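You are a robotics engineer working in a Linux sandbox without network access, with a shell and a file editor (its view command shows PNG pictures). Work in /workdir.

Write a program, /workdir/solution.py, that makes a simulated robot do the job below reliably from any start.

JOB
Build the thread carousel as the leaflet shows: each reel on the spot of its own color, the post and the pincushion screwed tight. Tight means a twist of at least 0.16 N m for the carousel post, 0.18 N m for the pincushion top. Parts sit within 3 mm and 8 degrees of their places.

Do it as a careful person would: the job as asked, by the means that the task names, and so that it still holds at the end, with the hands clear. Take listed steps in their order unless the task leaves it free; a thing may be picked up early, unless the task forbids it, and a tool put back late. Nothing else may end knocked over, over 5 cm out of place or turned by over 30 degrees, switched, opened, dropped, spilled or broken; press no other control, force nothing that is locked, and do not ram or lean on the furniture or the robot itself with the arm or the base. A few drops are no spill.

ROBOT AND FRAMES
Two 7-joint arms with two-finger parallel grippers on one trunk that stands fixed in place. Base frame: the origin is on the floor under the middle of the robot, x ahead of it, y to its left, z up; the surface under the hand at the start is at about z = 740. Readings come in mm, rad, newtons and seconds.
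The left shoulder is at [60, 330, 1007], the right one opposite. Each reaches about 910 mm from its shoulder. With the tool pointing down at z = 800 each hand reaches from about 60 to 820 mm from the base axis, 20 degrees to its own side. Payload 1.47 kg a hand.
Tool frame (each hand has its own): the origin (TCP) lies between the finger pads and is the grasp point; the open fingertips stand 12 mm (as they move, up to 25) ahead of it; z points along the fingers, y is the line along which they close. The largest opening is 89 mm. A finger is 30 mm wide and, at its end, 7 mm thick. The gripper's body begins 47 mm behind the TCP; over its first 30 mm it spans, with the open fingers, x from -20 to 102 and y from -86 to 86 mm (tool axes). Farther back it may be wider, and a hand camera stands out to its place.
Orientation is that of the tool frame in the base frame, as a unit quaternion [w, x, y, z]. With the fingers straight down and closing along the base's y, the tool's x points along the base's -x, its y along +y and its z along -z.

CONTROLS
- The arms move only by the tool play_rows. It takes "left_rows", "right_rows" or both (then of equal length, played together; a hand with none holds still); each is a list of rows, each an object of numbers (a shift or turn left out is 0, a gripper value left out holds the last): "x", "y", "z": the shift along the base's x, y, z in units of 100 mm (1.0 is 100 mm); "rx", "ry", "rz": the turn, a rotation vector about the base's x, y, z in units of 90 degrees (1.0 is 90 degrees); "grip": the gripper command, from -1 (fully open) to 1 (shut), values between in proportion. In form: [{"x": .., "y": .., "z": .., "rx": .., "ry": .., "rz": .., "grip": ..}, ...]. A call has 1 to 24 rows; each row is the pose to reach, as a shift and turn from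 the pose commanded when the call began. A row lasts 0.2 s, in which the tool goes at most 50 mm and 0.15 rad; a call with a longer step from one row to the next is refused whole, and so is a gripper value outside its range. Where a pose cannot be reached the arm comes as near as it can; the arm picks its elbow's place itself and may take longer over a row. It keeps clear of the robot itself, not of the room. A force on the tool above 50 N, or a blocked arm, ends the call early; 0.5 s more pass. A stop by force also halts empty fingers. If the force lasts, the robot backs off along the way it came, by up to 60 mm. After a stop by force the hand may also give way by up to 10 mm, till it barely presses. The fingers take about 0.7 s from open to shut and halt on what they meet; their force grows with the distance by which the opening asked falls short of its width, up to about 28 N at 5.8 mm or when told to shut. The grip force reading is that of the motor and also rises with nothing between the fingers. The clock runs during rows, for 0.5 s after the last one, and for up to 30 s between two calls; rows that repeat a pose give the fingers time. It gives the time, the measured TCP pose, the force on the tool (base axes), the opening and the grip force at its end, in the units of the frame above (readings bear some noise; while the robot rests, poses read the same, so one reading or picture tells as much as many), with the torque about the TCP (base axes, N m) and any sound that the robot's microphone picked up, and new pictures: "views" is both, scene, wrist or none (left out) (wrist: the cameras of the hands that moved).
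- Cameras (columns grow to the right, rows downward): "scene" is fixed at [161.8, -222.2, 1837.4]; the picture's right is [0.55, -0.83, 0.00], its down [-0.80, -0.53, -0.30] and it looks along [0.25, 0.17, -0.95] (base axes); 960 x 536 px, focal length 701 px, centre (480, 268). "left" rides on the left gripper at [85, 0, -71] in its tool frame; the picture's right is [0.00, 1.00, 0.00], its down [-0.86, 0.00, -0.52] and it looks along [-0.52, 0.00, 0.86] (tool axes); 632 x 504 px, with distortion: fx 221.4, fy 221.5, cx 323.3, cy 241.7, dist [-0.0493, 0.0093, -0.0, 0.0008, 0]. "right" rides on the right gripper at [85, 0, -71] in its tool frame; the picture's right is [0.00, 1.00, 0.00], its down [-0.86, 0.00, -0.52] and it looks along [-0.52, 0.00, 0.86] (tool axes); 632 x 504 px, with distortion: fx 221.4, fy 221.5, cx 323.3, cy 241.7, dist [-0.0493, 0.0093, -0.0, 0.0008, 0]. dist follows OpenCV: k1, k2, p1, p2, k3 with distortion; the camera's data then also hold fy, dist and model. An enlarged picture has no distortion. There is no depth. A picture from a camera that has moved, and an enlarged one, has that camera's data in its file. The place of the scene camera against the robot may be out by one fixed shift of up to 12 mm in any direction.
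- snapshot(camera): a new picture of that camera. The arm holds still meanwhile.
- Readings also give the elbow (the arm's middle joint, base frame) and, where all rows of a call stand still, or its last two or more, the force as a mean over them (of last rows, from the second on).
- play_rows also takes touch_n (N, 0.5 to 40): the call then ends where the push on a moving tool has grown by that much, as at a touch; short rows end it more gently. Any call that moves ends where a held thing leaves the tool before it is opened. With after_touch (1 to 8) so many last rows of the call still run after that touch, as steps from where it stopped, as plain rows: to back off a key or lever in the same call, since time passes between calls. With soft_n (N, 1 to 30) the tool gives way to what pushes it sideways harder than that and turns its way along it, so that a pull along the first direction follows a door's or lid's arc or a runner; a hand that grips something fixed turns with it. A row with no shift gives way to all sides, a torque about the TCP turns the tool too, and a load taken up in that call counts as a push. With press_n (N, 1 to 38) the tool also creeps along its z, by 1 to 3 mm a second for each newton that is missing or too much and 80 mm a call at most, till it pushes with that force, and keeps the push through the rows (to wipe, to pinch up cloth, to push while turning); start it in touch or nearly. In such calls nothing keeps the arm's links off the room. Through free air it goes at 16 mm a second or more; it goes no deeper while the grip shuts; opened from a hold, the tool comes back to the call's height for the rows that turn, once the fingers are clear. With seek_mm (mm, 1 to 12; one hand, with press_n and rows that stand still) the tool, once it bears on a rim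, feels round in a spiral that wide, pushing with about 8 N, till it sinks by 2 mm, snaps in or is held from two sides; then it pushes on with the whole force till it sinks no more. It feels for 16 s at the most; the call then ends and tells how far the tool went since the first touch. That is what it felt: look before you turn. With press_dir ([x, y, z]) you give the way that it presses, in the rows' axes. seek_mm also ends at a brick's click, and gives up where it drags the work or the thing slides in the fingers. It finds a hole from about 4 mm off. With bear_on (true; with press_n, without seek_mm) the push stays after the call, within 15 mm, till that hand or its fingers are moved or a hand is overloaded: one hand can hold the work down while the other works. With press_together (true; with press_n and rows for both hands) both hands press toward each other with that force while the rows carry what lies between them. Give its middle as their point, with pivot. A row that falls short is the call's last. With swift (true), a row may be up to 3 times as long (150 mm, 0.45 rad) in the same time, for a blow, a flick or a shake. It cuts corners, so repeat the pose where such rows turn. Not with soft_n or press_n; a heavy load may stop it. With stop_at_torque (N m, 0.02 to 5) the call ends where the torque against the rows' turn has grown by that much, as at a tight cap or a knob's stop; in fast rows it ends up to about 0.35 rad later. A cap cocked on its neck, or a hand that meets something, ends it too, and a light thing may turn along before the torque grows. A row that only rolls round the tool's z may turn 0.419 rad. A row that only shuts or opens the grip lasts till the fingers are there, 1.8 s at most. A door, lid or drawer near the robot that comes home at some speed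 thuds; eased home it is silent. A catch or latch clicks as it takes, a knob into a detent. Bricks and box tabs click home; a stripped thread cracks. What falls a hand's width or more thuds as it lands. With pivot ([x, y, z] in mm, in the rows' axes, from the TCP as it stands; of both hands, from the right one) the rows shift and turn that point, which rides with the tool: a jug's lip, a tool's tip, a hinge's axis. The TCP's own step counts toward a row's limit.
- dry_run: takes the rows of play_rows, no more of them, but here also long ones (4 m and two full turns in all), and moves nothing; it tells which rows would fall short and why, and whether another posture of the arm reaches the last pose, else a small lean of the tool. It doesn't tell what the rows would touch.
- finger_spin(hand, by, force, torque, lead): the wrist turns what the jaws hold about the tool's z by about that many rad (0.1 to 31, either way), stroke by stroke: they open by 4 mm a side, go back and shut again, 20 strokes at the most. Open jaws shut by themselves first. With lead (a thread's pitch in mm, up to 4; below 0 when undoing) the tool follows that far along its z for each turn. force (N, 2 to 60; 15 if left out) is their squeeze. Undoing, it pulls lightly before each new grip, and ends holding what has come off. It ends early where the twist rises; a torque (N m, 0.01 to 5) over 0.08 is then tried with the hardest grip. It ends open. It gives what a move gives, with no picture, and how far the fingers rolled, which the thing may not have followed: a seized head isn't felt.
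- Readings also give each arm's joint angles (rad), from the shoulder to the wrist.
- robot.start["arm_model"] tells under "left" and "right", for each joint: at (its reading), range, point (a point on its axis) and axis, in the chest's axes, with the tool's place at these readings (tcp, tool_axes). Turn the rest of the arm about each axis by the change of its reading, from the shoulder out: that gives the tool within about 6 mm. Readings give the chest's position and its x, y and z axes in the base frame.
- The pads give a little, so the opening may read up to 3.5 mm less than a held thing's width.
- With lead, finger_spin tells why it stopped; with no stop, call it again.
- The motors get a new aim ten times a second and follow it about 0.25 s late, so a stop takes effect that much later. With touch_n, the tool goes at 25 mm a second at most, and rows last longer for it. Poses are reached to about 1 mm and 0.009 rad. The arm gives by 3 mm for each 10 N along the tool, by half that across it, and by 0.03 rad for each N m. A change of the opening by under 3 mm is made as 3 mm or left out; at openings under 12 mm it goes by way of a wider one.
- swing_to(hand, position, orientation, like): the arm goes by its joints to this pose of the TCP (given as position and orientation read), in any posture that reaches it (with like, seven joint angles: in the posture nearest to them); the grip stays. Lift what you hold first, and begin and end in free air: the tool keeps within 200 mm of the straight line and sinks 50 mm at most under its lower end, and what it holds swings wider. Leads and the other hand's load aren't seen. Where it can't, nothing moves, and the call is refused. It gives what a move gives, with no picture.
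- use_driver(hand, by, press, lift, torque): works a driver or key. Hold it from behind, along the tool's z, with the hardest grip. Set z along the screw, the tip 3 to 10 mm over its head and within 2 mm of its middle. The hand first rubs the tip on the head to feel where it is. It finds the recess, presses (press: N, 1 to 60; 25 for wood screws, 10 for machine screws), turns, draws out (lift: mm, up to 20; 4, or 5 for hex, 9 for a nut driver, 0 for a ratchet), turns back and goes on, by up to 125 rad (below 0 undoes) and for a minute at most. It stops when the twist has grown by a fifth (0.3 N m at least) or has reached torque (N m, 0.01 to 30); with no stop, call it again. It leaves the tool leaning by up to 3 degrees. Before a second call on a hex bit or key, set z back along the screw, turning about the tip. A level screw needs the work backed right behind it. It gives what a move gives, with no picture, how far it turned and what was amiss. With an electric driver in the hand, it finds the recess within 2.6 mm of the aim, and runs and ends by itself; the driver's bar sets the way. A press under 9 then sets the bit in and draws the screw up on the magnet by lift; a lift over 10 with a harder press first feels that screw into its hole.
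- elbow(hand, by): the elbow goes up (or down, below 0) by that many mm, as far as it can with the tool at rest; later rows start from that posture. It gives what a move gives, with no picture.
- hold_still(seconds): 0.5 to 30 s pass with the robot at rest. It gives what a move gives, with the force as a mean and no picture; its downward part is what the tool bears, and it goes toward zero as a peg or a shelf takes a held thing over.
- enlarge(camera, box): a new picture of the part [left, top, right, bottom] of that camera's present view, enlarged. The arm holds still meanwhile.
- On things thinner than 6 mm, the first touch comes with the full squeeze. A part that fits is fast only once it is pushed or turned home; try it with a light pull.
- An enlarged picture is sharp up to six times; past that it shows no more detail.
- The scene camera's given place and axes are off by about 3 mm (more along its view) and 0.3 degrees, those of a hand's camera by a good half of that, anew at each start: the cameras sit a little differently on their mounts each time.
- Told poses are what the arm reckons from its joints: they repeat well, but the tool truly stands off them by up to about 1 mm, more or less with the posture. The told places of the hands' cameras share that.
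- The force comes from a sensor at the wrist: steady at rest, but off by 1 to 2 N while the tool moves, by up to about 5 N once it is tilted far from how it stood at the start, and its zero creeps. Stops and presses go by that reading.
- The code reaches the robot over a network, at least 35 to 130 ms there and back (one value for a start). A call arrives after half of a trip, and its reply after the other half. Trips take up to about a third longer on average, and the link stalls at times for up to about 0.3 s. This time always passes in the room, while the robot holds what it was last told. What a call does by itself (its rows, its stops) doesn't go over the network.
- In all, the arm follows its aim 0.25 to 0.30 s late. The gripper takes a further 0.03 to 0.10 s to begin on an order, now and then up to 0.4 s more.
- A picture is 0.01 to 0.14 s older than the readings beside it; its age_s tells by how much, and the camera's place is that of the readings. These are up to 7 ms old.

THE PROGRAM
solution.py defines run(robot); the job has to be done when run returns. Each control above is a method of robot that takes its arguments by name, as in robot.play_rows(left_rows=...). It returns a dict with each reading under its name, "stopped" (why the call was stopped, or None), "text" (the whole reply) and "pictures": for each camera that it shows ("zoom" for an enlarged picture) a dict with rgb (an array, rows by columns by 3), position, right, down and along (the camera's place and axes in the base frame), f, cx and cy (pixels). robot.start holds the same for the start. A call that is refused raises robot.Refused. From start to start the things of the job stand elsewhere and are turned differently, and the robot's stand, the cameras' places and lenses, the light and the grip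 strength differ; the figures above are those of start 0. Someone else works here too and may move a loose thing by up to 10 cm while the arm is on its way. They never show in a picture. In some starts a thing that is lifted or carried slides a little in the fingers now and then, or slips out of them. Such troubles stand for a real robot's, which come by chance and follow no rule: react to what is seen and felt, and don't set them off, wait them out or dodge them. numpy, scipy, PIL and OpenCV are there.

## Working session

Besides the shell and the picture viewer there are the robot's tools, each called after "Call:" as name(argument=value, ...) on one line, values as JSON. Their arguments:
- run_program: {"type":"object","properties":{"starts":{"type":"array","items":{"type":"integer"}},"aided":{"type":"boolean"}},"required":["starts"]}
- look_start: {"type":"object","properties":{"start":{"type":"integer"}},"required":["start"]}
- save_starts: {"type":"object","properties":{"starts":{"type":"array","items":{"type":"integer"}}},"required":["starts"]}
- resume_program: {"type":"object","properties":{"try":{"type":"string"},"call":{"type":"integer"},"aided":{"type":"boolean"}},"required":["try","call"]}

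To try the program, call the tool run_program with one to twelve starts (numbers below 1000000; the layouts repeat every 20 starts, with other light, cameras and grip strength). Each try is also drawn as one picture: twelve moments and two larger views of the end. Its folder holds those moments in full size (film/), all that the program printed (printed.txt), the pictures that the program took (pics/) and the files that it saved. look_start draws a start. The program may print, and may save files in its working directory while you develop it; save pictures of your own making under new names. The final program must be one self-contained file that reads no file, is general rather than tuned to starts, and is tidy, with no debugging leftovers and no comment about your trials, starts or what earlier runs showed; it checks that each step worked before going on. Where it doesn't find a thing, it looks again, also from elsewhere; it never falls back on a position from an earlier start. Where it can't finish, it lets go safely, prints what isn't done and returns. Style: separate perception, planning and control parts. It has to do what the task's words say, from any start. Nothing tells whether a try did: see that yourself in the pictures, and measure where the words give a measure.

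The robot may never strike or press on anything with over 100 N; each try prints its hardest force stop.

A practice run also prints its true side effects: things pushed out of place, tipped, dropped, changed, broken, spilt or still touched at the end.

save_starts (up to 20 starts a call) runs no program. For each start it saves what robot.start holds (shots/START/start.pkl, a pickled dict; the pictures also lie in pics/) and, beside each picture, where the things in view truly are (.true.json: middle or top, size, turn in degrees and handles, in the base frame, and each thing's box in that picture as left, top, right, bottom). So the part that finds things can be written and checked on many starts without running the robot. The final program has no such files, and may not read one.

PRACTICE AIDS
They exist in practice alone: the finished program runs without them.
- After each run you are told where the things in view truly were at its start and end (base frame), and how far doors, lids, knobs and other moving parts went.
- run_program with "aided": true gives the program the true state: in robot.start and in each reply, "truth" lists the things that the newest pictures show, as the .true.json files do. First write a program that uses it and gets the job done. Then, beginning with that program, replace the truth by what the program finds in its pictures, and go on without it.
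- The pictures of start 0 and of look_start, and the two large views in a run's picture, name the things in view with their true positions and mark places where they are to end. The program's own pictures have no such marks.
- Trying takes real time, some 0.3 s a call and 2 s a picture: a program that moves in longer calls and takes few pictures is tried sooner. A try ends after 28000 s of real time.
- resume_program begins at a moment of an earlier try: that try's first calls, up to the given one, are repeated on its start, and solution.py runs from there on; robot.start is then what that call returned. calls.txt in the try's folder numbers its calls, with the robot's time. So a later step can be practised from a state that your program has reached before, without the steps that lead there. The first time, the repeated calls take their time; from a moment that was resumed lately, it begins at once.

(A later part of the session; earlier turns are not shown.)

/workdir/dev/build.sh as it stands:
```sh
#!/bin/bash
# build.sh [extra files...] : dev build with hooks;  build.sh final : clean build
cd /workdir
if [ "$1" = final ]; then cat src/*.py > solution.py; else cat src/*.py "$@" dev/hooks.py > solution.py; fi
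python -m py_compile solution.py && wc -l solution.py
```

```bash
cd /workdir; cat src/45_bench.py src/50_stance.py src/55_plan.py src/60_arm.py
```

```text
# =============================================================================
# Perception: what is known of the table and of everything on it
# =============================================================================

def calibrate(views, base_pose, level):
    """How a camera truly sits, from its views of the base: (correction, base pose, rms misfit in mm)."""
    landmarks = np.array(SPOTS + [spot + (BASE_PEG_TOP - BASE_TOP) * Z for spot in SPOTS])
    sightings = []
    for view in views:
        pose, _ = search(view, BASE, [base_pose], grid(10, 2), 2)
        fit = refine(view, BASE, pose, (8, 8, 8, 0.02, 0.02, 0.05), 4)
        fit = refine(view, BASE, fit.pose, (8, 8, 8, 0.02, 0.02, 0.05), 1)
        sightings.append(transform(inverse(view.pose) @ fit.pose, landmarks))

    def unpack(values):
        return (make_pose(values[:3], rotation(values[3:6])),
                make_pose([*(base_pose[:2, 3] + values[6:8]), level + values[8]], rotation(values[9:]) @ base_pose[:3, :3]))

    def misfits(values):
        correction, pose = unpack(values)
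        expected = [transform(inverse(view.told @ correction) @ pose, landmarks) for view in views]
        return np.ravel([(unit(a) - unit(b)) * np.linalg.norm(a, axis=1)[:, None] for a, b in zip(expected, sightings)])

    spreads = np.array([3, 3, 3, 0.006, 0.006, 0.006, 50, 50, 0.4, 0.002, 0.002, 0.2])
    values = least_squares(lambda values: np.concatenate([misfits(values) / 0.6, values / spreads]), np.zeros(12),
                           x_scale=spreads).x
    return *unpack(values), math.sqrt(3 * np.mean(misfits(values) ** 2))


class Bench:
    def __init__(self):
        self.level, self.leaflet, self.things, self.spot_colours = TABLE_LEVEL, None, [], None

    def first(self, kind):
        return next((thing for thing in self.things if thing.kind is kind), None)

    def others(self, *excepted):
        """The leaflet and all parts but the given ones."""
        return [other for other in [self.leaflet] + self.things if other and other not in excepted]

    def obstacles(self, *excepted):
        return np.vstack([other.hull() for other in self.others(*excepted)] + [np.zeros((0, 3))])

    def missing(self):
        return [kind for kind, count in KIT.items() if sum(thing.kind is kind for thing in self.things) < count]

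    def take_stock(self, views):
        """Adds the parts that the views show and that are not known yet."""
        self.leaflet = self.leaflet or Leaflet.find(views, self.level)
        for kind in self.missing():
            count = KIT[kind] - sum(thing.kind is kind for thing in self.things)
            tips = kind.leans if kind is POST else [0.0]
            self.things += find_parts(views, kind, count, self.level, self.others(), tips)
        if self.first(BASE) and not self.spot_colours:
            self.spot_colours = spot_colours(views, self.first(BASE))
        self.name_reels(views)

    def name_reels(self, views):
        reels = [thing for thing in self.things if thing.kind is REEL]
        free = [colour for colour in COLOURS if all(reel.colour != colour for reel in reels)]
        seen = {reel: thread_colour(views, reel, self.others(reel)) for reel in reels if not reel.colour}
        seen = {reel: colour for reel, colour in seen.items() if colour}
        for reel, name in zip(seen, name_colours(seen.values(), free) if seen else ()):
            reel.colour = name

    def refit(self, view, thing, spreads, reach, axes=np.eye(3), turns=((0, 0, 0),), plane=(X, Y)):
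        """Fits a known thing to a view anew, from up to `reach` off its pose."""
        others, step = self.others(thing), max(0.5, reach / 8)
        poses = [turned(thing.pose, np.array(vector, float), thing.middle) for vector in turns]
        pose, _ = search(view, thing.kind, poses, grid(reach, step, *plane), step, others)
        return refine(view, thing.kind, pose, spreads, 1.5 * step, others, axes)

    def settle(self, view, thing, reach):
        """Fits a thing that rests on the table or on its carrier anew. False if it isn't there."""
        before = thing.local
        tip = 0.0 if thing.standing else thing.kind.leans[0]
        yaw = azimuth(thing.pose[:3, 2] if tip else thing.pose[:3, 0])
        if not thing.carrier:
            thing.pose = thing.kind.resting(thing.middle * [1, 1, 0] + self.level * Z, tip, yaw)
        turns = np.linspace(-1, 1, 5) * 0.7 * reach / thing.kind.size if tip or thing.kind.repeats else [0.0]
        fit = self.refit(view, thing, (3, 3, 0.05 if thing.carrier else 0.3, 0.001, 0.001, 0.1), reach,
                         turns=np.outer(turns, Z))
        log("  settle", thing, view.name, fit.pose[:3, 3], difference(thing.pose, fit.pose)[0], round(difference(thing.pose, fit.pose)[1][2] / DEG, 1), f"{fit.edges:.2f} {fit.colours:.2f}")
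        if fit.quality < GOOD_FIT:
            thing.local = before
            return False
        thing.pose = fit.pose
        if thing.carrier:
            yaw = azimuth(thing.local[:3, 0] if thing.kind.repeats else before[:3, 0])
            thing.local = upright([*thing.local[:2, 3], before[2, 3]], yaw)
        return True

    def free_places(self, thing, near, side):
        """Places on one side of the table with room for a thing, the nearest first."""
        points = self.obstacles(thing)[::3]
        points = points[points[:, 2] < self.level + 150, :2]
        cells = TABLE_CELLS[(np.abs(TABLE_CELLS[:, :2] - (450, side * 260)) < (155, 250)).all(1)]
        room = cKDTree(points).query(cells[:, :2])[0]
        merit = np.minimum(room - thing.kind.radius, 45) - 0.08 * np.linalg.norm(cells[:, :2] - near[:2], axis=1)
        places = []
        for cell in best_first(zip(np.where(room > thing.kind.radius + 15, merit, -math.inf), cells)):
            if all(flat_distance(cell, place) > 55 for place in places):
                places.append(cell + self.level * Z)
        return places


# =============================================================================
# Planning: how the hand is held, and the ways between two poses
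# =============================================================================

ROW_SHIFT, ROW_TURN = 45.0, 0.135
WRIST_BEHIND_TCP, LEAST_RADIUS = 230.0, 250.0


def tool_pose(position, yaw, tilt=(0, 0, 0)):
    """The fingers point down and the camera looks toward the yaw; then the hand is tilted by a rotation vector."""
    return make_pose(position, rotation(tilt) @ rotation(yaw * Z) @ TOOL_DOWN)


def yaw_and_tilt(tool):
    tilt = turn_between(-Z, tool[:3, 2])
    return azimuth(rotation(-tilt) @ tool[:3, :3] @ -X), tilt


class Shoulder:
    """A rough model of an arm: enough to keep its wrist's roll within range and its hand within reach."""

    def __init__(self, position):
        self.position = np.array([position[0], position[1], 0.0])
        self.sign = math.copysign(1, position[1])

    def bearing(self, tool):
        return azimuth(transform(tool, -WRIST_BEHIND_TCP * Z) - self.position)

    def radius(self, tool):
        return flat_distance(transform(tool, -WRIST_BEHIND_TCP * Z), self.position)

    def roll(self, tool):
        return wrap(self.sign * (yaw_and_tilt(tool)[0] - self.bearing(tool)) - math.pi)

    def posture(self, tool):
        """Joint angles like those of the usual posture, elbow up, at a pose."""
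        return [-self.sign * self.bearing(tool), 0.0, 0.0, 2.0, 0.0, 1.2, self.roll(tool)]

    def way(self, start, goal, step=ROW_SHIFT, turn=ROW_TURN):
        """Poses in short steps from start to goal. They skirt the shoulder, and the wrist never rolls past its stop."""
        (first_yaw, first_tilt), (_, last_tilt) = yaw_and_tilt(start), yaw_and_tilt(goal)
        swing = self.sign * (self.roll(goal) - self.roll(start)) + self.bearing(goal) - self.bearing(start)
        least = min(LEAST_RADIUS, *(flat_distance(pose[:3, 3], self.position) for pose in (start, goal)))

        def between(share):
            position = start[:3, 3] + share * (goal[:3, 3] - start[:3, 3])
            outward = (position - self.position) * [1, 1, 0]
            position = position + unit(outward) * max(least - np.linalg.norm(outward), 0)
            return tool_pose(position, first_yaw + share * swing, first_tilt + share * (last_tilt - first_tilt))

        count = 1
        while True:
            poses = [between(share) for share in np.linspace(0, 1, count + 1)]
            excess = max(max(np.linalg.norm(shift) / step, np.linalg.norm(vector) / turn)
                         for shift, vector in map(difference, poses, poses[1:]))
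            if excess <= 1:
                return poses[1:]
            count = max(count + 1, int(count * excess))


# =============================================================================
# Planning: grasps, and poses that keep the hand clear of the things around it
# =============================================================================

HOVER, RELEASE_PLAY, TRAVEL_MARGIN, CEILING = 22.0, 8.0, 16.0, 1080.0
COLLAR_WIDTH = 30.0
YAWS = np.arange(0, math.tau, 12 * DEG)
CORNERS = np.array([(x, y, z) for x in (0, 1) for y in (0, 1) for z in (0, 1)])


def clearance(points, tool, boxes):
    """The least distance between points of the room and boxes that ride with the tool, up to 50 mm."""
    local = transform(inverse(tool), points)
    near = local[((local > boxes[:, 0].min(0) - 50) & (local < boxes[:, 1].max(0) + 50)).all(1)]
    return box_distances(near, boxes).min(initial=50.0)


def lowest(tool, boxes):
    """The height of the lowest corner of boxes that ride with the tool."""
    return transform(tool, boxes[:, :1] + CORNERS * (boxes[:, 1:] - boxes[:, :1]))[..., 2].min()


def load_box(load):
    """The box, in the tool frame, that holds a thing in the hand."""
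    points = transform(load.local, load.kind.hull)
    return np.array([[points.min(0), points.max(0)]])


def top_grasp(thing, yaw, tilt=0.0):
    """The tool pose that takes a standing part from above, the hand tilted about its closing line."""
    width, height = thing.kind.grip
    axes = rotation(yaw * Z) @ rotation(tilt * Y) @ TOOL_DOWN
    tips = transform(thing.pose, height * Z) + 15 * abs(math.sin(tilt)) * Z
    return make_pose(tips - fingertip(width) * axes[:, 2], axes)


def side_grasp(thing, level, tilt, reverse):
    """The tool pose that takes a lying part by its waist, the hand leaning over its top end by the tilt."""
    width, height = thing.kind.waist
    along = azimuth(thing.pose[:3, 2])
    axes = rotation(along * Z) @ rotation(tilt * Y) @ rotation(reverse * math.pi * Z) @ TOOL_DOWN
    tool = make_pose(transform(thing.pose, height * Z) - (fingertip(width) - 12) * axes[:, 2], axes)
    sunk = level + 1.5 - lowest(tool, hand_boxes(width)[:2])
    return shifted(tool, -axes[:, 2] * max(sunk, 0) / math.cos(tilt))


def collar_grasp(post, yaw):
    """The tool pose that holds the mounted post by its collar, leaning so that the rod passes the palm."""
    axes = rotation(yaw * Z) @ rotation(-38 * DEG * Y) @ TOOL_DOWN
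    return make_pose(transform(post.pose, (POST_SHOULDER - 4) * Z) - (fingertip(COLLAR_WIDTH) - 10) * axes[:, 2], axes)


class Planner:
    """Chooses among poses for one arm."""

    def __init__(self, bench, shoulder):
        self.bench, self.shoulder = bench, shoulder

    def strain(self, tool):
        """A cost for poses near the ends of the arm's ranges; infinite beyond them."""
        roll, radius = abs(self.shoulder.roll(tool)), self.shoulder.radius(tool)
        if roll > 2.75 or not 200 < radius < 790:
            return math.inf
        return 12 * max(roll - 2.2, 0) + 0.15 * max(235 - radius, radius - 700, 0)

    def merit(self, tool, gap, points, now, plenty=10.0):
        """How good a pose is to come down to from above with the given opening."""
        strain, boxes = self.strain(tool), hand_boxes(gap)
        if strain == math.inf or lowest(tool, boxes[2:]) < self.bench.level + 5:
            return -math.inf
        room = min(clearance(points, shifted(tool, rise * Z), boxes) for rise in (0, 30))
        if room < 1.5:
            return -math.inf
        return min(room, plenty) - strain - 0.4 * abs(self.shoulder.roll(tool) - self.shoulder.roll(now))

    def near(self, place, *excepted):
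        points = self.bench.obstacles(*excepted)
        return points[np.linalg.norm(points[:, :2] - place[:2], axis=1) < 260]

    def grasps(self, thing, now):
        """Ways to take a standing part, the best first, as (yaw, tilt, opening)."""
        points, options = self.near(thing.middle, thing), []
        for tilt in np.array([0, 14, -14, 26, -26]) * DEG:
            for play in (22, 12):
                gap = max(thing.kind.grip[0] + play, 36 if thing.kind is POST else 0)
                for yaw in YAWS:
                    merit = self.merit(top_grasp(thing, yaw, tilt), gap, points, now)
                    options.append((merit + 0.3 * play - 14 * abs(tilt), (yaw, tilt, gap)))
                if max(merit for merit, _ in options) > 14:
                    return best_first(options)
        return best_first(options)

    def side_grasps(self, thing, now, stances):
        """Ways to take a lying part, the best first, as (tilt, reverse, opening)."""
        points = self.near(thing.middle, thing)
        return best_first((self.merit(side_grasp(thing, self.bench.level, tilt * DEG, reverse), gap, points, now)
                           + 0.3 * gap - 0.7 * rank, (tilt * DEG, reverse, gap))
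                          for rank, (tilt, reverse) in enumerate(stances) for gap in thing.kind.waist[0] + np.array([24, 12]))

    def placings(self, thing, held, poses, gap, now):
        """The poses for a part that lies in the hand as `held`, those first that leave the hand most room."""
        points = self.near(poses[0][:3, 3], thing)
        return best_first((self.merit(pose @ inverse(held), gap + RELEASE_PLAY, points, now, 14), pose) for pose in poses)

    def sighting(self, tool, load, mount, target):
        """The pose beside a tool pose from which the camera sees a point past the part in the hand."""
        for back in np.arange(0, 100, 10):
            pose = shifted(tool, back * heading(yaw_and_tilt(tool)[0]))
            eye, beyond = (pose @ mount)[:3, 3], target + 6 * heading(yaw_and_tilt(tool)[0])
            if not Thing(load.kind, pose @ load.local).hides(beyond[None], eye)[0]:
                break
        return pose

    def hover(self, tool, gap, least, *excepted):
        """The lowest pose above a tool pose, by at least so much, at which the hand is well clear."""
        points, boxes = self.near(tool[:3, 3], *excepted), hand_boxes(gap)
        for rise in np.arange(least, least + 60, 10):
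            if clearance(points, shifted(tool, rise * Z), boxes) > 8:
                break
        return shifted(tool, rise * Z)

    def route(self, start, goal, gap, load):
        """The corners of the lowest way from start to goal that is clear of everything."""
        points, boxes = self.bench.obstacles(load), hand_boxes(gap)
        if load:
            boxes = np.vstack([boxes, load_box(load)])
        for height in np.arange(min(start[2, 3], goal[2, 3]), CEILING, 15):
            first, last = (shifted(pose, max(height - pose[2, 3], 0) * Z) for pose in (start, goal))
            if all(lowest(pose, boxes) > self.bench.level + TRAVEL_MARGIN and clearance(points, pose, boxes) > TRAVEL_MARGIN
                   for pose in [first] + self.shoulder.way(first, last, 20, 0.2)):
                return [first, last, goal]
        raise Trouble("there is no clear way for the hand")


def best_first(options):
    return [option for merit, option in sorted(options, key=lambda entry: -entry[0]) if merit > -math.inf]


# =============================================================================
# Control: one arm with its gripper and its camera
# =============================================================================

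class Trouble(Exception):
    """A step has not worked out."""


class Arm:
    ROWS_A_CALL = 24

    def __init__(self, robot, side):
        self.robot, self.side, self.reading = robot, side, dict(robot.start)
        self.shoulder = Shoulder(robot.start["arm_model"][side]["point"][0])
        self.camera, self.lens = Camera(), robot.start["pictures"][side]
        self.mount = inverse(self.pose) @ camera_pose(self.lens)
        self.aim, self.stopped = self.pose, None

    def read(self, name):
        return self.reading[f"{self.side}_{name}"]

    @property
    def pose(self):
        w, x, y, z = self.read("orientation")
        return make_pose(self.read("position"), Rotation.from_quat([x, y, z, w]).as_matrix())

    @property
    def gap(self):
        return self.read("finger_gap")

    def call(self, control, **arguments):
        reply = getattr(self.robot, control)(**arguments)
        self.reading.update(reply)
        self.stopped = reply["stopped"]
        return reply

    def rows(self, poses):
        steps = (difference(self.aim, pose) for pose in poses)
        return [dict(zip(("x", "y", "z", "rx", "ry", "rz"), [*map(float, shift / 100), *map(float, vector / (90 * DEG))]))
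                for shift, vector in steps]

    def reaches(self, *goals):
        """Whether the arm can go through these poses in turn."""
        poses = []
        for start, goal in zip((self.aim, *goals), goals):
            poses += self.shoulder.way(start, goal, 200, 1.2)
        return "fall short" not in self.robot.dry_run(**{f"{self.side}_rows": self.rows(poses[:24])})["text"]

    def play(self, poses, **options):
        """Plays poses as rows, and keeps track of the pose that the arm aims at. False if the rows were stopped."""
        self.call("play_rows", **{f"{self.side}_rows": self.rows(poses)}, **options)
        shift, vector = difference(poses[-1], self.pose)
        if self.stopped or np.linalg.norm(shift) > 1.5 or np.linalg.norm(vector) > 0.015:
            self.aim = self.pose
        else:
            self.aim = shifted(turned(poses[-1], 0.25 * vector, poses[-1][:3, 3]), 0.25 * shift)
        return not self.stopped

    def advance(self, goal, step=ROW_SHIFT, turn=ROW_TURN, **options):
        """Moves toward a pose. False if something stopped the hand."""
        if np.linalg.norm(np.cross(self.aim[:3, 2], goal[:3, 2])) > 0.02 or flat_distance(self.aim[:3, 3], goal[:3, 3]) > 3:
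            turn = min(turn, ROW_TURN)
        poses = self.shoulder.way(self.aim, goal, step, turn) + [goal]
        calls = np.array_split(poses, math.ceil(len(poses) / self.ROWS_A_CALL))
        return all(self.play(part, **options) for part in calls)

    def move(self, goal, **options):
        """Moves to a pose and checks that the hand has got there."""
        if not self.advance(goal, **options):
            raise Trouble(f"the {self.side} hand was stopped: {self.stopped}")
        shift, vector = difference(goal, self.pose)
        if np.linalg.norm(shift) > 4 or np.linalg.norm(vector) > 0.05:
            raise Trouble(f"the {self.side} hand fell short by {np.linalg.norm(shift):.0f} mm")

    def swing(self, goal):
        """Goes to a pose by the joints, into the usual posture."""
        x, y, z, w = map(float, Rotation.from_matrix(goal[:3, :3]).as_quat())
        self.call("swing_to", hand=self.side, position=goal[:3, 3].tolist(), orientation=[w, x, y, z],
                  like=self.shoulder.posture(goal))
        self.aim = self.pose

    def open(self, gap):
        self.call("play_rows", **{f"{self.side}_rows": [{"grip": 1 - 2 * min(gap / FULL_GAP, 1.0)}]})

    def shut(self):
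        self.open(0)

    def enlarge(self, box):
        picture = self.call("enlarge", camera=self.side, box=[float(edge) for edge in box])["pictures"]["zoom"]
        return View(picture, self.camera, self.pose, self.gap)

    def look(self, points, margin=15.0):
        """A view that frames the points with a margin, as far as the camera sees them."""
        local = transform(inverse(self.pose @ self.mount), points)
        local[:, 2] = np.maximum(local[:, 2], 0.45 * np.linalg.norm(local, axis=1))
        lens, size = self.lens, np.array(self.lens["rgb"].shape[1::-1])
        matrix = np.array([[lens["f"], 0, lens["cx"]], [0, lens["f"], lens["cy"]], [0, 0, 1]])
        pixels = cv2.projectPoints(local, np.zeros(3), np.zeros(3), matrix, np.array(lens["dist"], float))[0][:, 0]
        border = margin * lens["f"] / np.median(local[:, 2])
        low, high = np.clip(pixels.min(0) - border, 0, size), np.clip(pixels.max(0) + border, 0, size)
        half = size / 2 * np.clip(((high - low) / size).max(), 1 / 6, 0.99)
        centre = np.clip((low + high) / 2, half + 1, size - half - 1)
        return self.enlarge([*(centre - half), *(centre + half)])
```

```bash
cd /workdir; cat src/70_skills.py src/80_job.py
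```

```text
# =============================================================================
# Control: looking, taking and placing
# =============================================================================

SURVEY_HEIGHT = 260.0
SURVEY_STATIONS = ((440, 480), (480, 290), (480, 180), (480, 70), (480, -40))
SURVEY_BOXES = ((50, 35, 360, 282), (286, 35, 596, 282))
CALIBRATION_STANCES = ((-2.1, 0, 0), (-1.2, 16, 0), (-0.3, 0, 18), (0.8, -12, 0), (1.9, 0, -18))
PITCH, STROKE, FAST_ROLL, TWIST_MARGIN = 1.25, 4.6, 0.39, 0.08


class Hand:
    """One arm at work on the bench."""

    def __init__(self, robot, side, bench):
        self.arm, self.bench = Arm(robot, side), bench
        self.planner = Planner(bench, self.arm.shoulder)
        self.sign, self.load, self.parked = self.arm.shoulder.sign, None, False

    def station(self, x, y):
        return tool_pose([x, self.sign * y, self.bench.level + SURVEY_HEIGHT], self.sign * 90 * DEG)

    def wake(self):
        self.arm.swing(self.station(340, 480))
        self.parked = True

    def park(self):
        if not self.parked:
            self.travel(self.station(340, 480))
            self.parked = True

    def travel(self, goal):
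        self.parked = False
        for corner in self.planner.route(self.arm.aim, goal, self.arm.gap, self.load):
            shift, vector = difference(self.arm.aim, corner)
            if np.linalg.norm(shift) > 0.5 or np.linalg.norm(vector) > 0.005:
                self.arm.move(corner)
                self.check_load()

    def check_load(self):
        if self.load and self.arm.gap < self.held_width - 4:
            raise Trouble(f"the {self.load} has slipped out of the {self.arm.side} hand")

    def survey(self):
        """Views of this arm's side of the table."""
        views = []
        for x, y in SURVEY_STATIONS:
            self.travel(self.station(x, y))
            views += [self.arm.enlarge(box) for box in SURVEY_BOXES]
        self.arm.camera.table_colour = table_colour(views, self.bench.level)
        return views

    def viewpoint(self, point, distance, roll, tilt=(0, 0, 0)):
        """The tool pose at which the camera looks at a point from a distance, with about that roll of the wrist."""
        yaw = azimuth(point - self.arm.shoulder.position) + self.sign * (roll + math.pi)
        camera = tool_pose(point, yaw, tilt) @ self.arm.mount
        return tool_pose(2 * point - camera[:3, 3] - distance * camera[:3, 2], yaw, tilt)

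    def calibrate(self):
        base, views = self.bench.first(BASE), []
        for roll, about_x, about_y in CALIBRATION_STANCES:
            self.travel(self.viewpoint(base.middle, 255, roll, np.array([about_x, about_y, 0]) * DEG))
            views.append(self.arm.look(base.hull()))
        correction, pose, misfit = calibrate(views, base.pose, self.bench.level)
        log("calibrated", self.arm.side, correction[:3, 3], rotation_vector(correction[:3, :3]) / DEG, pose[:3, 3], misfit)
        if misfit > 0.8:
            raise Trouble(f"the {self.arm.side} camera's views of the base disagree")
        self.arm.camera.correction, base.pose = correction, pose

    def find_again(self, thing):
        if not self.bench.settle(self.arm.look(thing.hull(), 22), thing, 10):
            raise Trouble(f"the {thing} is not where it was")

    def take(self, thing, grasp, gap, width):
        """Takes a part with the tool pose that `grasp` gives for it."""
        rise = thing.hull()[:, 2].max() + HOVER - lowest(grasp(), hand_boxes(gap))
        self.arm.open(gap)
        self.travel(self.planner.hover(grasp(), gap, rise))
        self.find_again(thing)
        self.arm.move(shifted(grasp(), (rise - HOVER + 6) * Z))
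        if not self.arm.advance(grasp(), touch_n=5):
            raise Trouble(f"the fingers met something on their way to the {thing}")
        self.arm.shut()
        log("  grip", self.arm.gap, self.arm.read("grasp_force"), self.arm.read("ft_force"), self.arm.read("joint angles"), round(self.arm.shoulder.roll(self.arm.pose), 2))
        if not width - 5 < self.arm.gap < width + 3:
            raise Trouble(f"the fingers have missed the {thing}")
        local = inverse(self.arm.pose) @ thing.pose
        thing.carrier, thing.local = self.arm, shifted(local, -transform(local, thing.kind.middle)[1] * Y)
        self.load, self.held_width = thing, self.arm.gap

    def reaches(self, *tools):
        """Whether the arm can come down to each of these poses in turn."""
        return self.arm.reaches(*(shifted(tool, rise * Z) for tool in tools for rise in (90, 0, 90)))

    def pick(self, thing):
        """Takes a standing part from above. False if this hand can't get at it."""
        for yaw, tilt, gap in self.planner.grasps(thing, self.arm.aim)[:18:3]:
            if self.reaches(top_grasp(thing, yaw, tilt)):
                log(" pick", thing, self.arm.side, round(yaw / DEG), round(tilt / DEG), gap)
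                self.take(thing, lambda: top_grasp(thing, yaw, tilt), gap, thing.kind.grip[0])
                return True
        return False

    def free_placing(self, thing, grasp, tip):
        """A pose on a free part of the table, upright or tipped, to which the arm can bring a part from a grasp."""
        held = inverse(grasp) @ thing.pose
        for place in self.bench.free_places(thing, thing.middle, self.sign)[:8]:
            poses = [thing.kind.resting(place, tip, yaw) for yaw in YAWS]
            for pose in self.planner.placings(thing, held, poses, self.arm.gap if self.load else thing.kind.waist[0], grasp)[:6:2]:
                if self.reaches(grasp, pose @ inverse(held)):
                    return pose
        return None

    def stand_up(self, thing):
        """Takes a lying part with the hand leaning, and stands it on the table. False if this hand can't."""
        for tilt, reverse, gap in self.planner.side_grasps(thing, self.arm.aim, ((45, 0), (52, 0), (30, 1), (22, 1))):
            grasp = partial(side_grasp, thing, self.bench.level, tilt, reverse)
            goal = self.free_placing(thing, grasp(), 0.0) if self.reaches(grasp()) else None
            if goal is not None:
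                log(" stand up", thing, self.arm.side, round(tilt / DEG), reverse, gap, goal[:3, 3])
                self.take(thing, grasp, gap, thing.kind.waist[0])
                self.set_down(goal)
                return True
        return False

    def over(self, pose, rise=0.0):
        """The tool pose that holds the load so much above a pose."""
        return shifted(pose @ inverse(self.load.local), rise * Z)

    def weigh_up_load(self):
        """Looks at how the part lies in the fingers."""
        load, axes = self.load, self.arm.pose[:3, :3]
        view = self.arm.look(load.hull(), 12)
        fit = self.bench.refit(view, load, (3, 1.0, 3, 0.02, 0.15, 0.05), 6, axes,
                               np.outer(np.arange(-3, 4) * 4 * DEG, axes[:, 1]), (axes[:, 0], axes[:, 2]))
        firm = refine(view, load.kind, load.pose, (2, 1.0, 0.15, 0.004, 0.004, 0.05), 1.5, self.bench.others(load), axes)
        for name, f in (("loose", fit), ("firm", firm)):
            shift, vector = difference(load.pose, f.pose)
            log("  held", name, view.name, shift @ axes, vector @ axes / DEG, f"{f.edges:.2f} {f.colours:.2f}")
        load.pose = (firm if firm.edges > fit.edges - 0.08 else fit).pose

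    def let_go(self, pose, carrier=None):
        """Opens the fingers on the load, which is then at that pose, and lifts the hand off it."""
        load, self.load = self.load, None
        self.arm.open(self.arm.gap + RELEASE_PLAY + 2)
        load.carrier = carrier
        load.pose = pose
        rise = load.hull()[:, 2].max() + HOVER - lowest(self.arm.aim, hand_boxes(self.arm.gap))
        self.arm.move(shifted(self.arm.aim, max(rise, HOVER) * Z))

    def set_down(self, pose):
        self.travel(self.over(pose, 25))
        self.weigh_up_load()
        self.arm.move(self.over(pose, 6))
        self.arm.advance(self.over(pose, -3), step=2, touch_n=3)
        log("  down", self.load.pose[:3, 3], self.arm.stopped)
        self.let_go(pose)

    def sight(self, carrier):
        """Looks at where the carousel and the carrier on it stand now."""
        base = self.bench.first(BASE)
        if not self.bench.settle(self.arm.look(base.hull(), 5), base, 4):
            raise Trouble("the base is not where it was")
        if carrier is not base and not self.bench.settle(self.arm.look(carrier.hull(), 8), carrier, 3):
            raise Trouble(f"the {carrier} is not where it should be")

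    def insert(self, step):
        """Lowers the part in the hand onto its peg or rod. Returns how far above its seat it has stopped."""
        load, carrier = self.load, self.bench.first(step.carrier)
        turns = np.arange(load.kind.repeats) * math.tau / load.kind.repeats if load.kind.repeats else YAWS
        poses = [carrier.pose @ step.place @ upright((0, 0, 0), turn) for turn in turns]
        pose = next((pose for pose in self.planner.placings(load, load.local, poses, self.arm.gap, self.arm.aim)[:8]
                     if self.reaches(self.over(pose, step.depth - 14))), None)
        if pose is None:
            raise Trouble(f"the {self.arm.side} hand can't get the {load} to its place")
        turn = inverse(carrier.pose @ step.place) @ pose
        peg_top = pose[:3, 3] + step.depth * Z
        self.travel(self.planner.sighting(self.over(pose, step.depth + 20), load, self.arm.mount, peg_top))
        self.weigh_up_load()
        self.sight(carrier)
        pose = carrier.pose @ step.place @ turn
        self.arm.move(self.over(pose, step.depth + 12))
        self.arm.move(self.over(pose, step.depth + 4))
        log("  above", load.pose[:3, 3] - pose[:3, 3], self.arm.read("joint angles"), round(self.arm.shoulder.roll(self.arm.pose), 2))
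        if self.arm.advance(self.over(pose, step.depth - 5), step=2, touch_n=4):
            self.arm.advance(self.over(pose, -0.3), touch_n=4)
        log("  in", load.pose[:3, 3] - pose[:3, 3], self.arm.read("ft_force"), self.arm.gap, (self.arm.stopped or "")[:70])
        self.check_load()
        return load.pose[2, 3] - pose[2, 3]

    def mount(self, step):
        carrier = self.bench.first(step.carrier)
        short = self.insert(step)
        if short > (7 if step.twist else 2.5):
            raise Trouble(f"the {self.load} has stuck {short:.0f} mm above its seat")
        step.part = self.load
        if step.twist:
            self.arm.open(self.arm.gap + RELEASE_PLAY)
            self.load, step.part.carrier, step.part.local = None, carrier, shifted(step.place, short * Z)
        else:
            self.let_go(carrier.pose @ step.place, carrier)
            if not self.bench.settle(self.arm.look(step.part.hull(), 10), step.part, 3):
                raise Trouble(f"the {step.part} is not on its seat")

    def twist(self, axis):
        """The torque, in N m, with which the hand turns something clockwise about an upright axis."""
        lever = (self.arm.pose[:3, 3] - axis) / 1000
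        return self.arm.read("torque")[2] + np.cross(lever, self.arm.read("ft_force"))[2]

    def rolled(self, thing, roll):
        """The grasp from above on a standing part with that roll of the wrist, counted clockwise."""
        return top_grasp(thing, azimuth(thing.middle - self.arm.shoulder.position) + math.pi - roll)

    def run_down(self, step, strokes):
        """Turns a part down its thread, stroke by stroke. True if it has met its seat; the fingers then stay shut."""
        part = step.part
        for _ in range(strokes):
            self.arm.move(self.rolled(part, -STROKE / 2), turn=FAST_ROLL)
            self.arm.shut()
            part.local = shifted(part.local, -min(PITCH * STROKE / math.tau, (part.local - step.place)[2, 3]) * Z)
            free = self.arm.advance(self.rolled(part, STROKE / 2), turn=FAST_ROLL if part.kind is POST else 0.2,
                                    stop_at_torque=0.12)
            log("  stroke", self.arm.read("position"), self.arm.gap, self.arm.read("ft_force"), self.arm.read("torque"), self.arm.read("joint angles")[6], (self.arm.stopped or "")[:120])
            if not free:
                return True
            self.arm.open(self.arm.gap + RELEASE_PLAY)
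        return False

    def tighten(self, step, most):
        """Turns the part in the fingers on, by so much at most, till it holds against the twist asked and a margin."""
        axis, start, twists = step.part.middle, self.arm.aim, [0.0]
        for angle in np.arange(0.05, most, 0.05):
            self.arm.play([turned(start, -angle * Z, axis)] * 2)
            twists.append(self.twist(axis))
            if min(twists[-2:]) > step.twist + TWIST_MARGIN:
                break
        log("  twists", np.array(twists), [k for k in self.arm.reading if "sound" in k])
        return max(map(min, twists, twists[1:]))

    def screw_post(self, step):
        post = step.part
        self.run_down(step, 6)
        gap = COLLAR_WIDTH + 16
        self.arm.open(gap)
        self.arm.move(shifted(self.arm.aim, 70 * Z))
        post.local = step.place
        points = self.planner.near(post.middle, post)
        yaws = best_first((min(self.planner.merit(collar_grasp(post, yaw - turn), gap, points, self.arm.aim) for turn in (0, 1))
                           - 2 * abs(self.arm.shoulder.roll(collar_grasp(post, yaw - 0.5))), yaw) for yaw in YAWS)
        yaw = next(yaw for yaw in yaws if self.reaches(collar_grasp(post, yaw), collar_grasp(post, yaw - 1)))
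        self.travel(shifted(collar_grasp(post, yaw), 115 * Z))
        self.arm.move(collar_grasp(post, yaw))
        self.bench.settle(self.arm.look(post.hull(), 8), post, 3)
        self.arm.shut()
        reached = self.tighten(step, 1.0)
        self.arm.open(gap)
        self.arm.move(shifted(self.arm.aim, 115 * Z))

    def screw_top(self, step):
        if self.run_down(step, 12):
            self.tighten(step, 0.8)
        self.arm.open(self.arm.gap + 14)
        self.arm.move(shifted(self.arm.aim, 60 * Z))
        self.bench.settle(self.arm.look(step.part.hull(), 8), step.part, 3)


def log(*words):
    print(*words)


# =============================================================================
# The job
# =============================================================================

class Job:
    def __init__(self, robot):
        self.bench = Bench()
        self.hands = [Hand(robot, side, self.bench) for side in ("left", "right")]
        self.steps = []

    def engage(self, hand):
        """Gets the other arm out of the way, and this one into its usual posture."""
        for other in self.hands:
            if other is not hand:
                other.park()
        if abs(hand.arm.read("joint angles")[2]) > 1.3:
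            log(" posture", hand.arm.read("joint angles"))
            hand.park()
            hand.wake()
        return hand

    def prepare(self):
        for hand in self.hands:
            hand.wake()
        self.bench.take_stock([view for hand in self.hands for view in self.engage(hand).survey()])
        log("stock", self.bench.missing(), self.bench.leaflet.pose[:3, 3], self.bench.leaflet.box[0, 1, 0])
        log([(str(t), t.middle[:2].round().tolist(), round(float(t.quality), 2)) for t in self.bench.things])
        for hand in self.hands[::-1]:
            self.engage(hand).calibrate()
        self.steps = leaflet_steps(self.bench.spot_colours)

    def do(self, step):
        part = next(thing for thing in self.bench.things
                    if thing.kind is step.kind and thing.colour == step.colour and not thing.carrier)
        hands = sorted(self.hands, key=lambda hand: -hand.sign * part.middle[1])
        if not part.standing and not any(self.engage(hand).stand_up(part) for hand in hands):
            raise Trouble(f"neither hand can stand the {part} up")
        hand = next((hand for hand in hands if self.engage(hand).pick(part)), None)
        if not hand:
            raise Trouble(f"neither hand can get at the {part}")
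        hand.mount(step)
        if step.kind is POST:
            hand.screw_post(step)
        elif step.twist:
            hand.screw_top(step)

    def build(self):
        for step in self.steps:
            if not step.part:
                checkpoint(self, step)
                self.do(step)
        for hand in self.hands:
            hand.park()


def checkpoint(job, step):
    pass


def run(robot):
    job = Job(robot)
    job.prepare()
    job.build()
```

```bash
cd /workdir; dev/build.sh; ls runs
```

```text
1601 solution.py
002_start9
003_start0
004_start0
005_start0
006_start0
007_start0
007_start1
007_start2
007_start3
007_start4
007_start5
007_start6
007_start7
007_start8
007_start9
008_start11
008_start12
008_start13
008_start14
008_start15
008_start16
008_start17
008_start3
008_start5
008_start8
009_start0
009_start1
010_start1
011_start1
012_start1
013_start0
013_start1
```

Call:
run_program(starts=[0,1], aided=true)

```text
start 0: the program ran to its end; ended at 120 s after 73 calls; force stops 0; side effects: none; picture: runs/014_start0/film.png
truly, at the start (base frame, mm): quilting thread reel middle [309.0, 149.0, 763.0], turned 75.0 degrees; quilting thread reel middle [318.0, 232.0, 763.0], turned -160.0 degrees; quilting thread reel middle [597.0, -3.0, 763.0], turned -96.0 degrees; quilting thread reel middle [490.0, 245.0, 763.0], turned -105.0 degrees; quilting thread reel middle [595.0, 115.0, 763.0], turned 108.0 degrees; quilting thread reel middle [419.0, 112.0, 763.0], turned 150.0 degrees; quilting thread reel middle [255.0, 326.0, 763.0], turned 91.0 degrees; quilting thread reel middle [392.0, 205.0, 763.0], turned -23.0 degrees; upper tier middle [458.0, -273.0, 751.0], turned -88.0 degrees; brass thimble middle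 [321.0, 86.0, 751.0], turned -130.0 degrees; wound bobbin middle [275.0, -348.0, 746.0], turned 22.0 degrees; wound bobbin middle [360.0, -287.0, 746.0], turned -101.0 degrees; brass thimble middle [511.0, 134.0, 751.0], turned 144.0 degrees; wound bobbin middle [279.0, -245.0, 746.0], turned 97.0 degrees; wound bobbin middle [586.0, -244.0, 746.0], turned -73.0 degrees; ribbon roll middle [414.0, -524.0, 750.0], turned 158.0 degrees
truly, at the end (base frame, mm): quilting thread reel middle [309.0, 149.0, 763.0], turned 75.0 degrees; quilting thread reel middle [318.0, 232.0, 763.0], turned -160.0 degrees; quilting thread reel middle [597.0, -3.0, 763.0], turned -96.0 degrees; quilting thread reel middle [490.0, 245.0, 763.0], turned -105.0 degrees; quilting thread reel middle [595.0, 115.0, 763.0], turned 108.0 degrees; quilting thread reel middle [419.0, 112.0, 763.0], turned 150.0 degrees; quilting thread reel middle [255.0, 326.0, 763.0], turned 91.0 degrees; quilting thread reel middle [392.0, 205.0, 763.0], turned -23.0 degrees; upper tier middle [458.0, -273.0, 751.0], turned -88.0 degrees; brass thimble middle [321.0, 86.0, 751.0], turned -130.0 degrees; wound bobbin middle [275.0, -348.0, 746.0], turned 22.0 degrees; wound bobbin middle [360.0, -287.0, 746.0], turned -101.0 degrees; brass thimble middle [511.0, 134.0, 751.0], turned 144.0 degrees; wound bobbin middle [279.0, -245.0, 746.0], turned 97.0 degrees; wound bobbin middle [586.0, -244.0, 746.0], turned -73.0 degrees; ribbon roll middle [414.0, -524.0, 750.0], turned 158.0 degrees

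start 1: the program ran to its end; ended at 597 s after 478 calls; force stops 0; side effects: car ribbon is still touched; picture: runs/014_start1/film.png
truly, at the start (base frame, mm): quilting thread reel middle [476.0, 185.0, 763.0], turned -138.0 degrees; quilting thread reel middle [323.0, 186.0, 763.0], turned -102.0 degrees; quilting thread reel middle [252.0, 298.0, 763.0], turned 42.0 degrees; quilting thread reel middle [384.0, 218.0, 763.0], turned 149.0 degrees; quilting thread reel middle [262.0, 213.0, 763.0], turned 123.0 degrees; quilting thread reel middle [341.0, 304.0, 763.0], turned 173.0 degrees; quilting thread reel middle [454.0, 325.0, 763.0], turned 139.0 degrees; quilting thread reel middle [582.0, 92.0, 763.0], turned 118.0 degrees; upper tier middle [440.0, -227.0, 751.0], turned 116.0 degrees; brass thimble middle [556.0, -237.0, 751.0], turned 132.0 degrees; wound bobbin middle [503.0, -465.0, 746.0], turned -143.0 degrees; wound bobbin middle [299.0, -197.0, 746.0], turned 107.0 degrees; brass thimble middle [594.0, -121.0, 751.0], turned 27.0 degrees; wound bobbin middle [543.0, -343.0, 746.0], turned 166.0 degrees; wound bobbin middle [406.0, -351.0, 746.0], turned 153.0 degrees; ribbon roll middle [251.0, -330.0, 750.0], turned -111.0 degrees
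truly, at the end (base frame, mm): quilting thread reel middle [351.0, 0.0, 787.0], turned -44.0 degrees; quilting thread reel middle [372.0, -52.0, 787.0], turned -176.0 degrees; quilting thread reel middle [425.0, -75.0, 787.0], turned -33.0 degrees; quilting thread reel middle [477.0, -52.0, 787.0], turned 98.0 degrees; quilting thread reel middle [498.0, 0.0, 787.0], turned 168.0 degrees; quilting thread reel middle [478.0, 52.0, 787.0], turned -169.0 degrees; quilting thread reel middle [425.0, 74.0, 787.0], turned -140.0 degrees; quilting thread reel middle [373.0, 52.0, 787.0], turned 80.0 degrees; upper tier middle [425.0, 0.0, 860.0], turned 151.0 degrees; brass thimble middle [470.0, 0.0, 867.0], turned 179.0 degrees; wound bobbin middle [402.0, -39.0, 862.0], turned -84.0 degrees; wound bobbin middle [448.0, -38.0, 862.0], turned 120.0 degrees; brass thimble middle [380.0, 0.0, 867.0], turned 50.0 degrees; wound bobbin middle [447.0, 39.0, 862.0], turned 166.0 degrees; wound bobbin middle [401.0, 39.0, 862.0], turned -159.0 degrees; ribbon roll middle [409.0, -12.0, 954.0], turned -123.0 degrees
```

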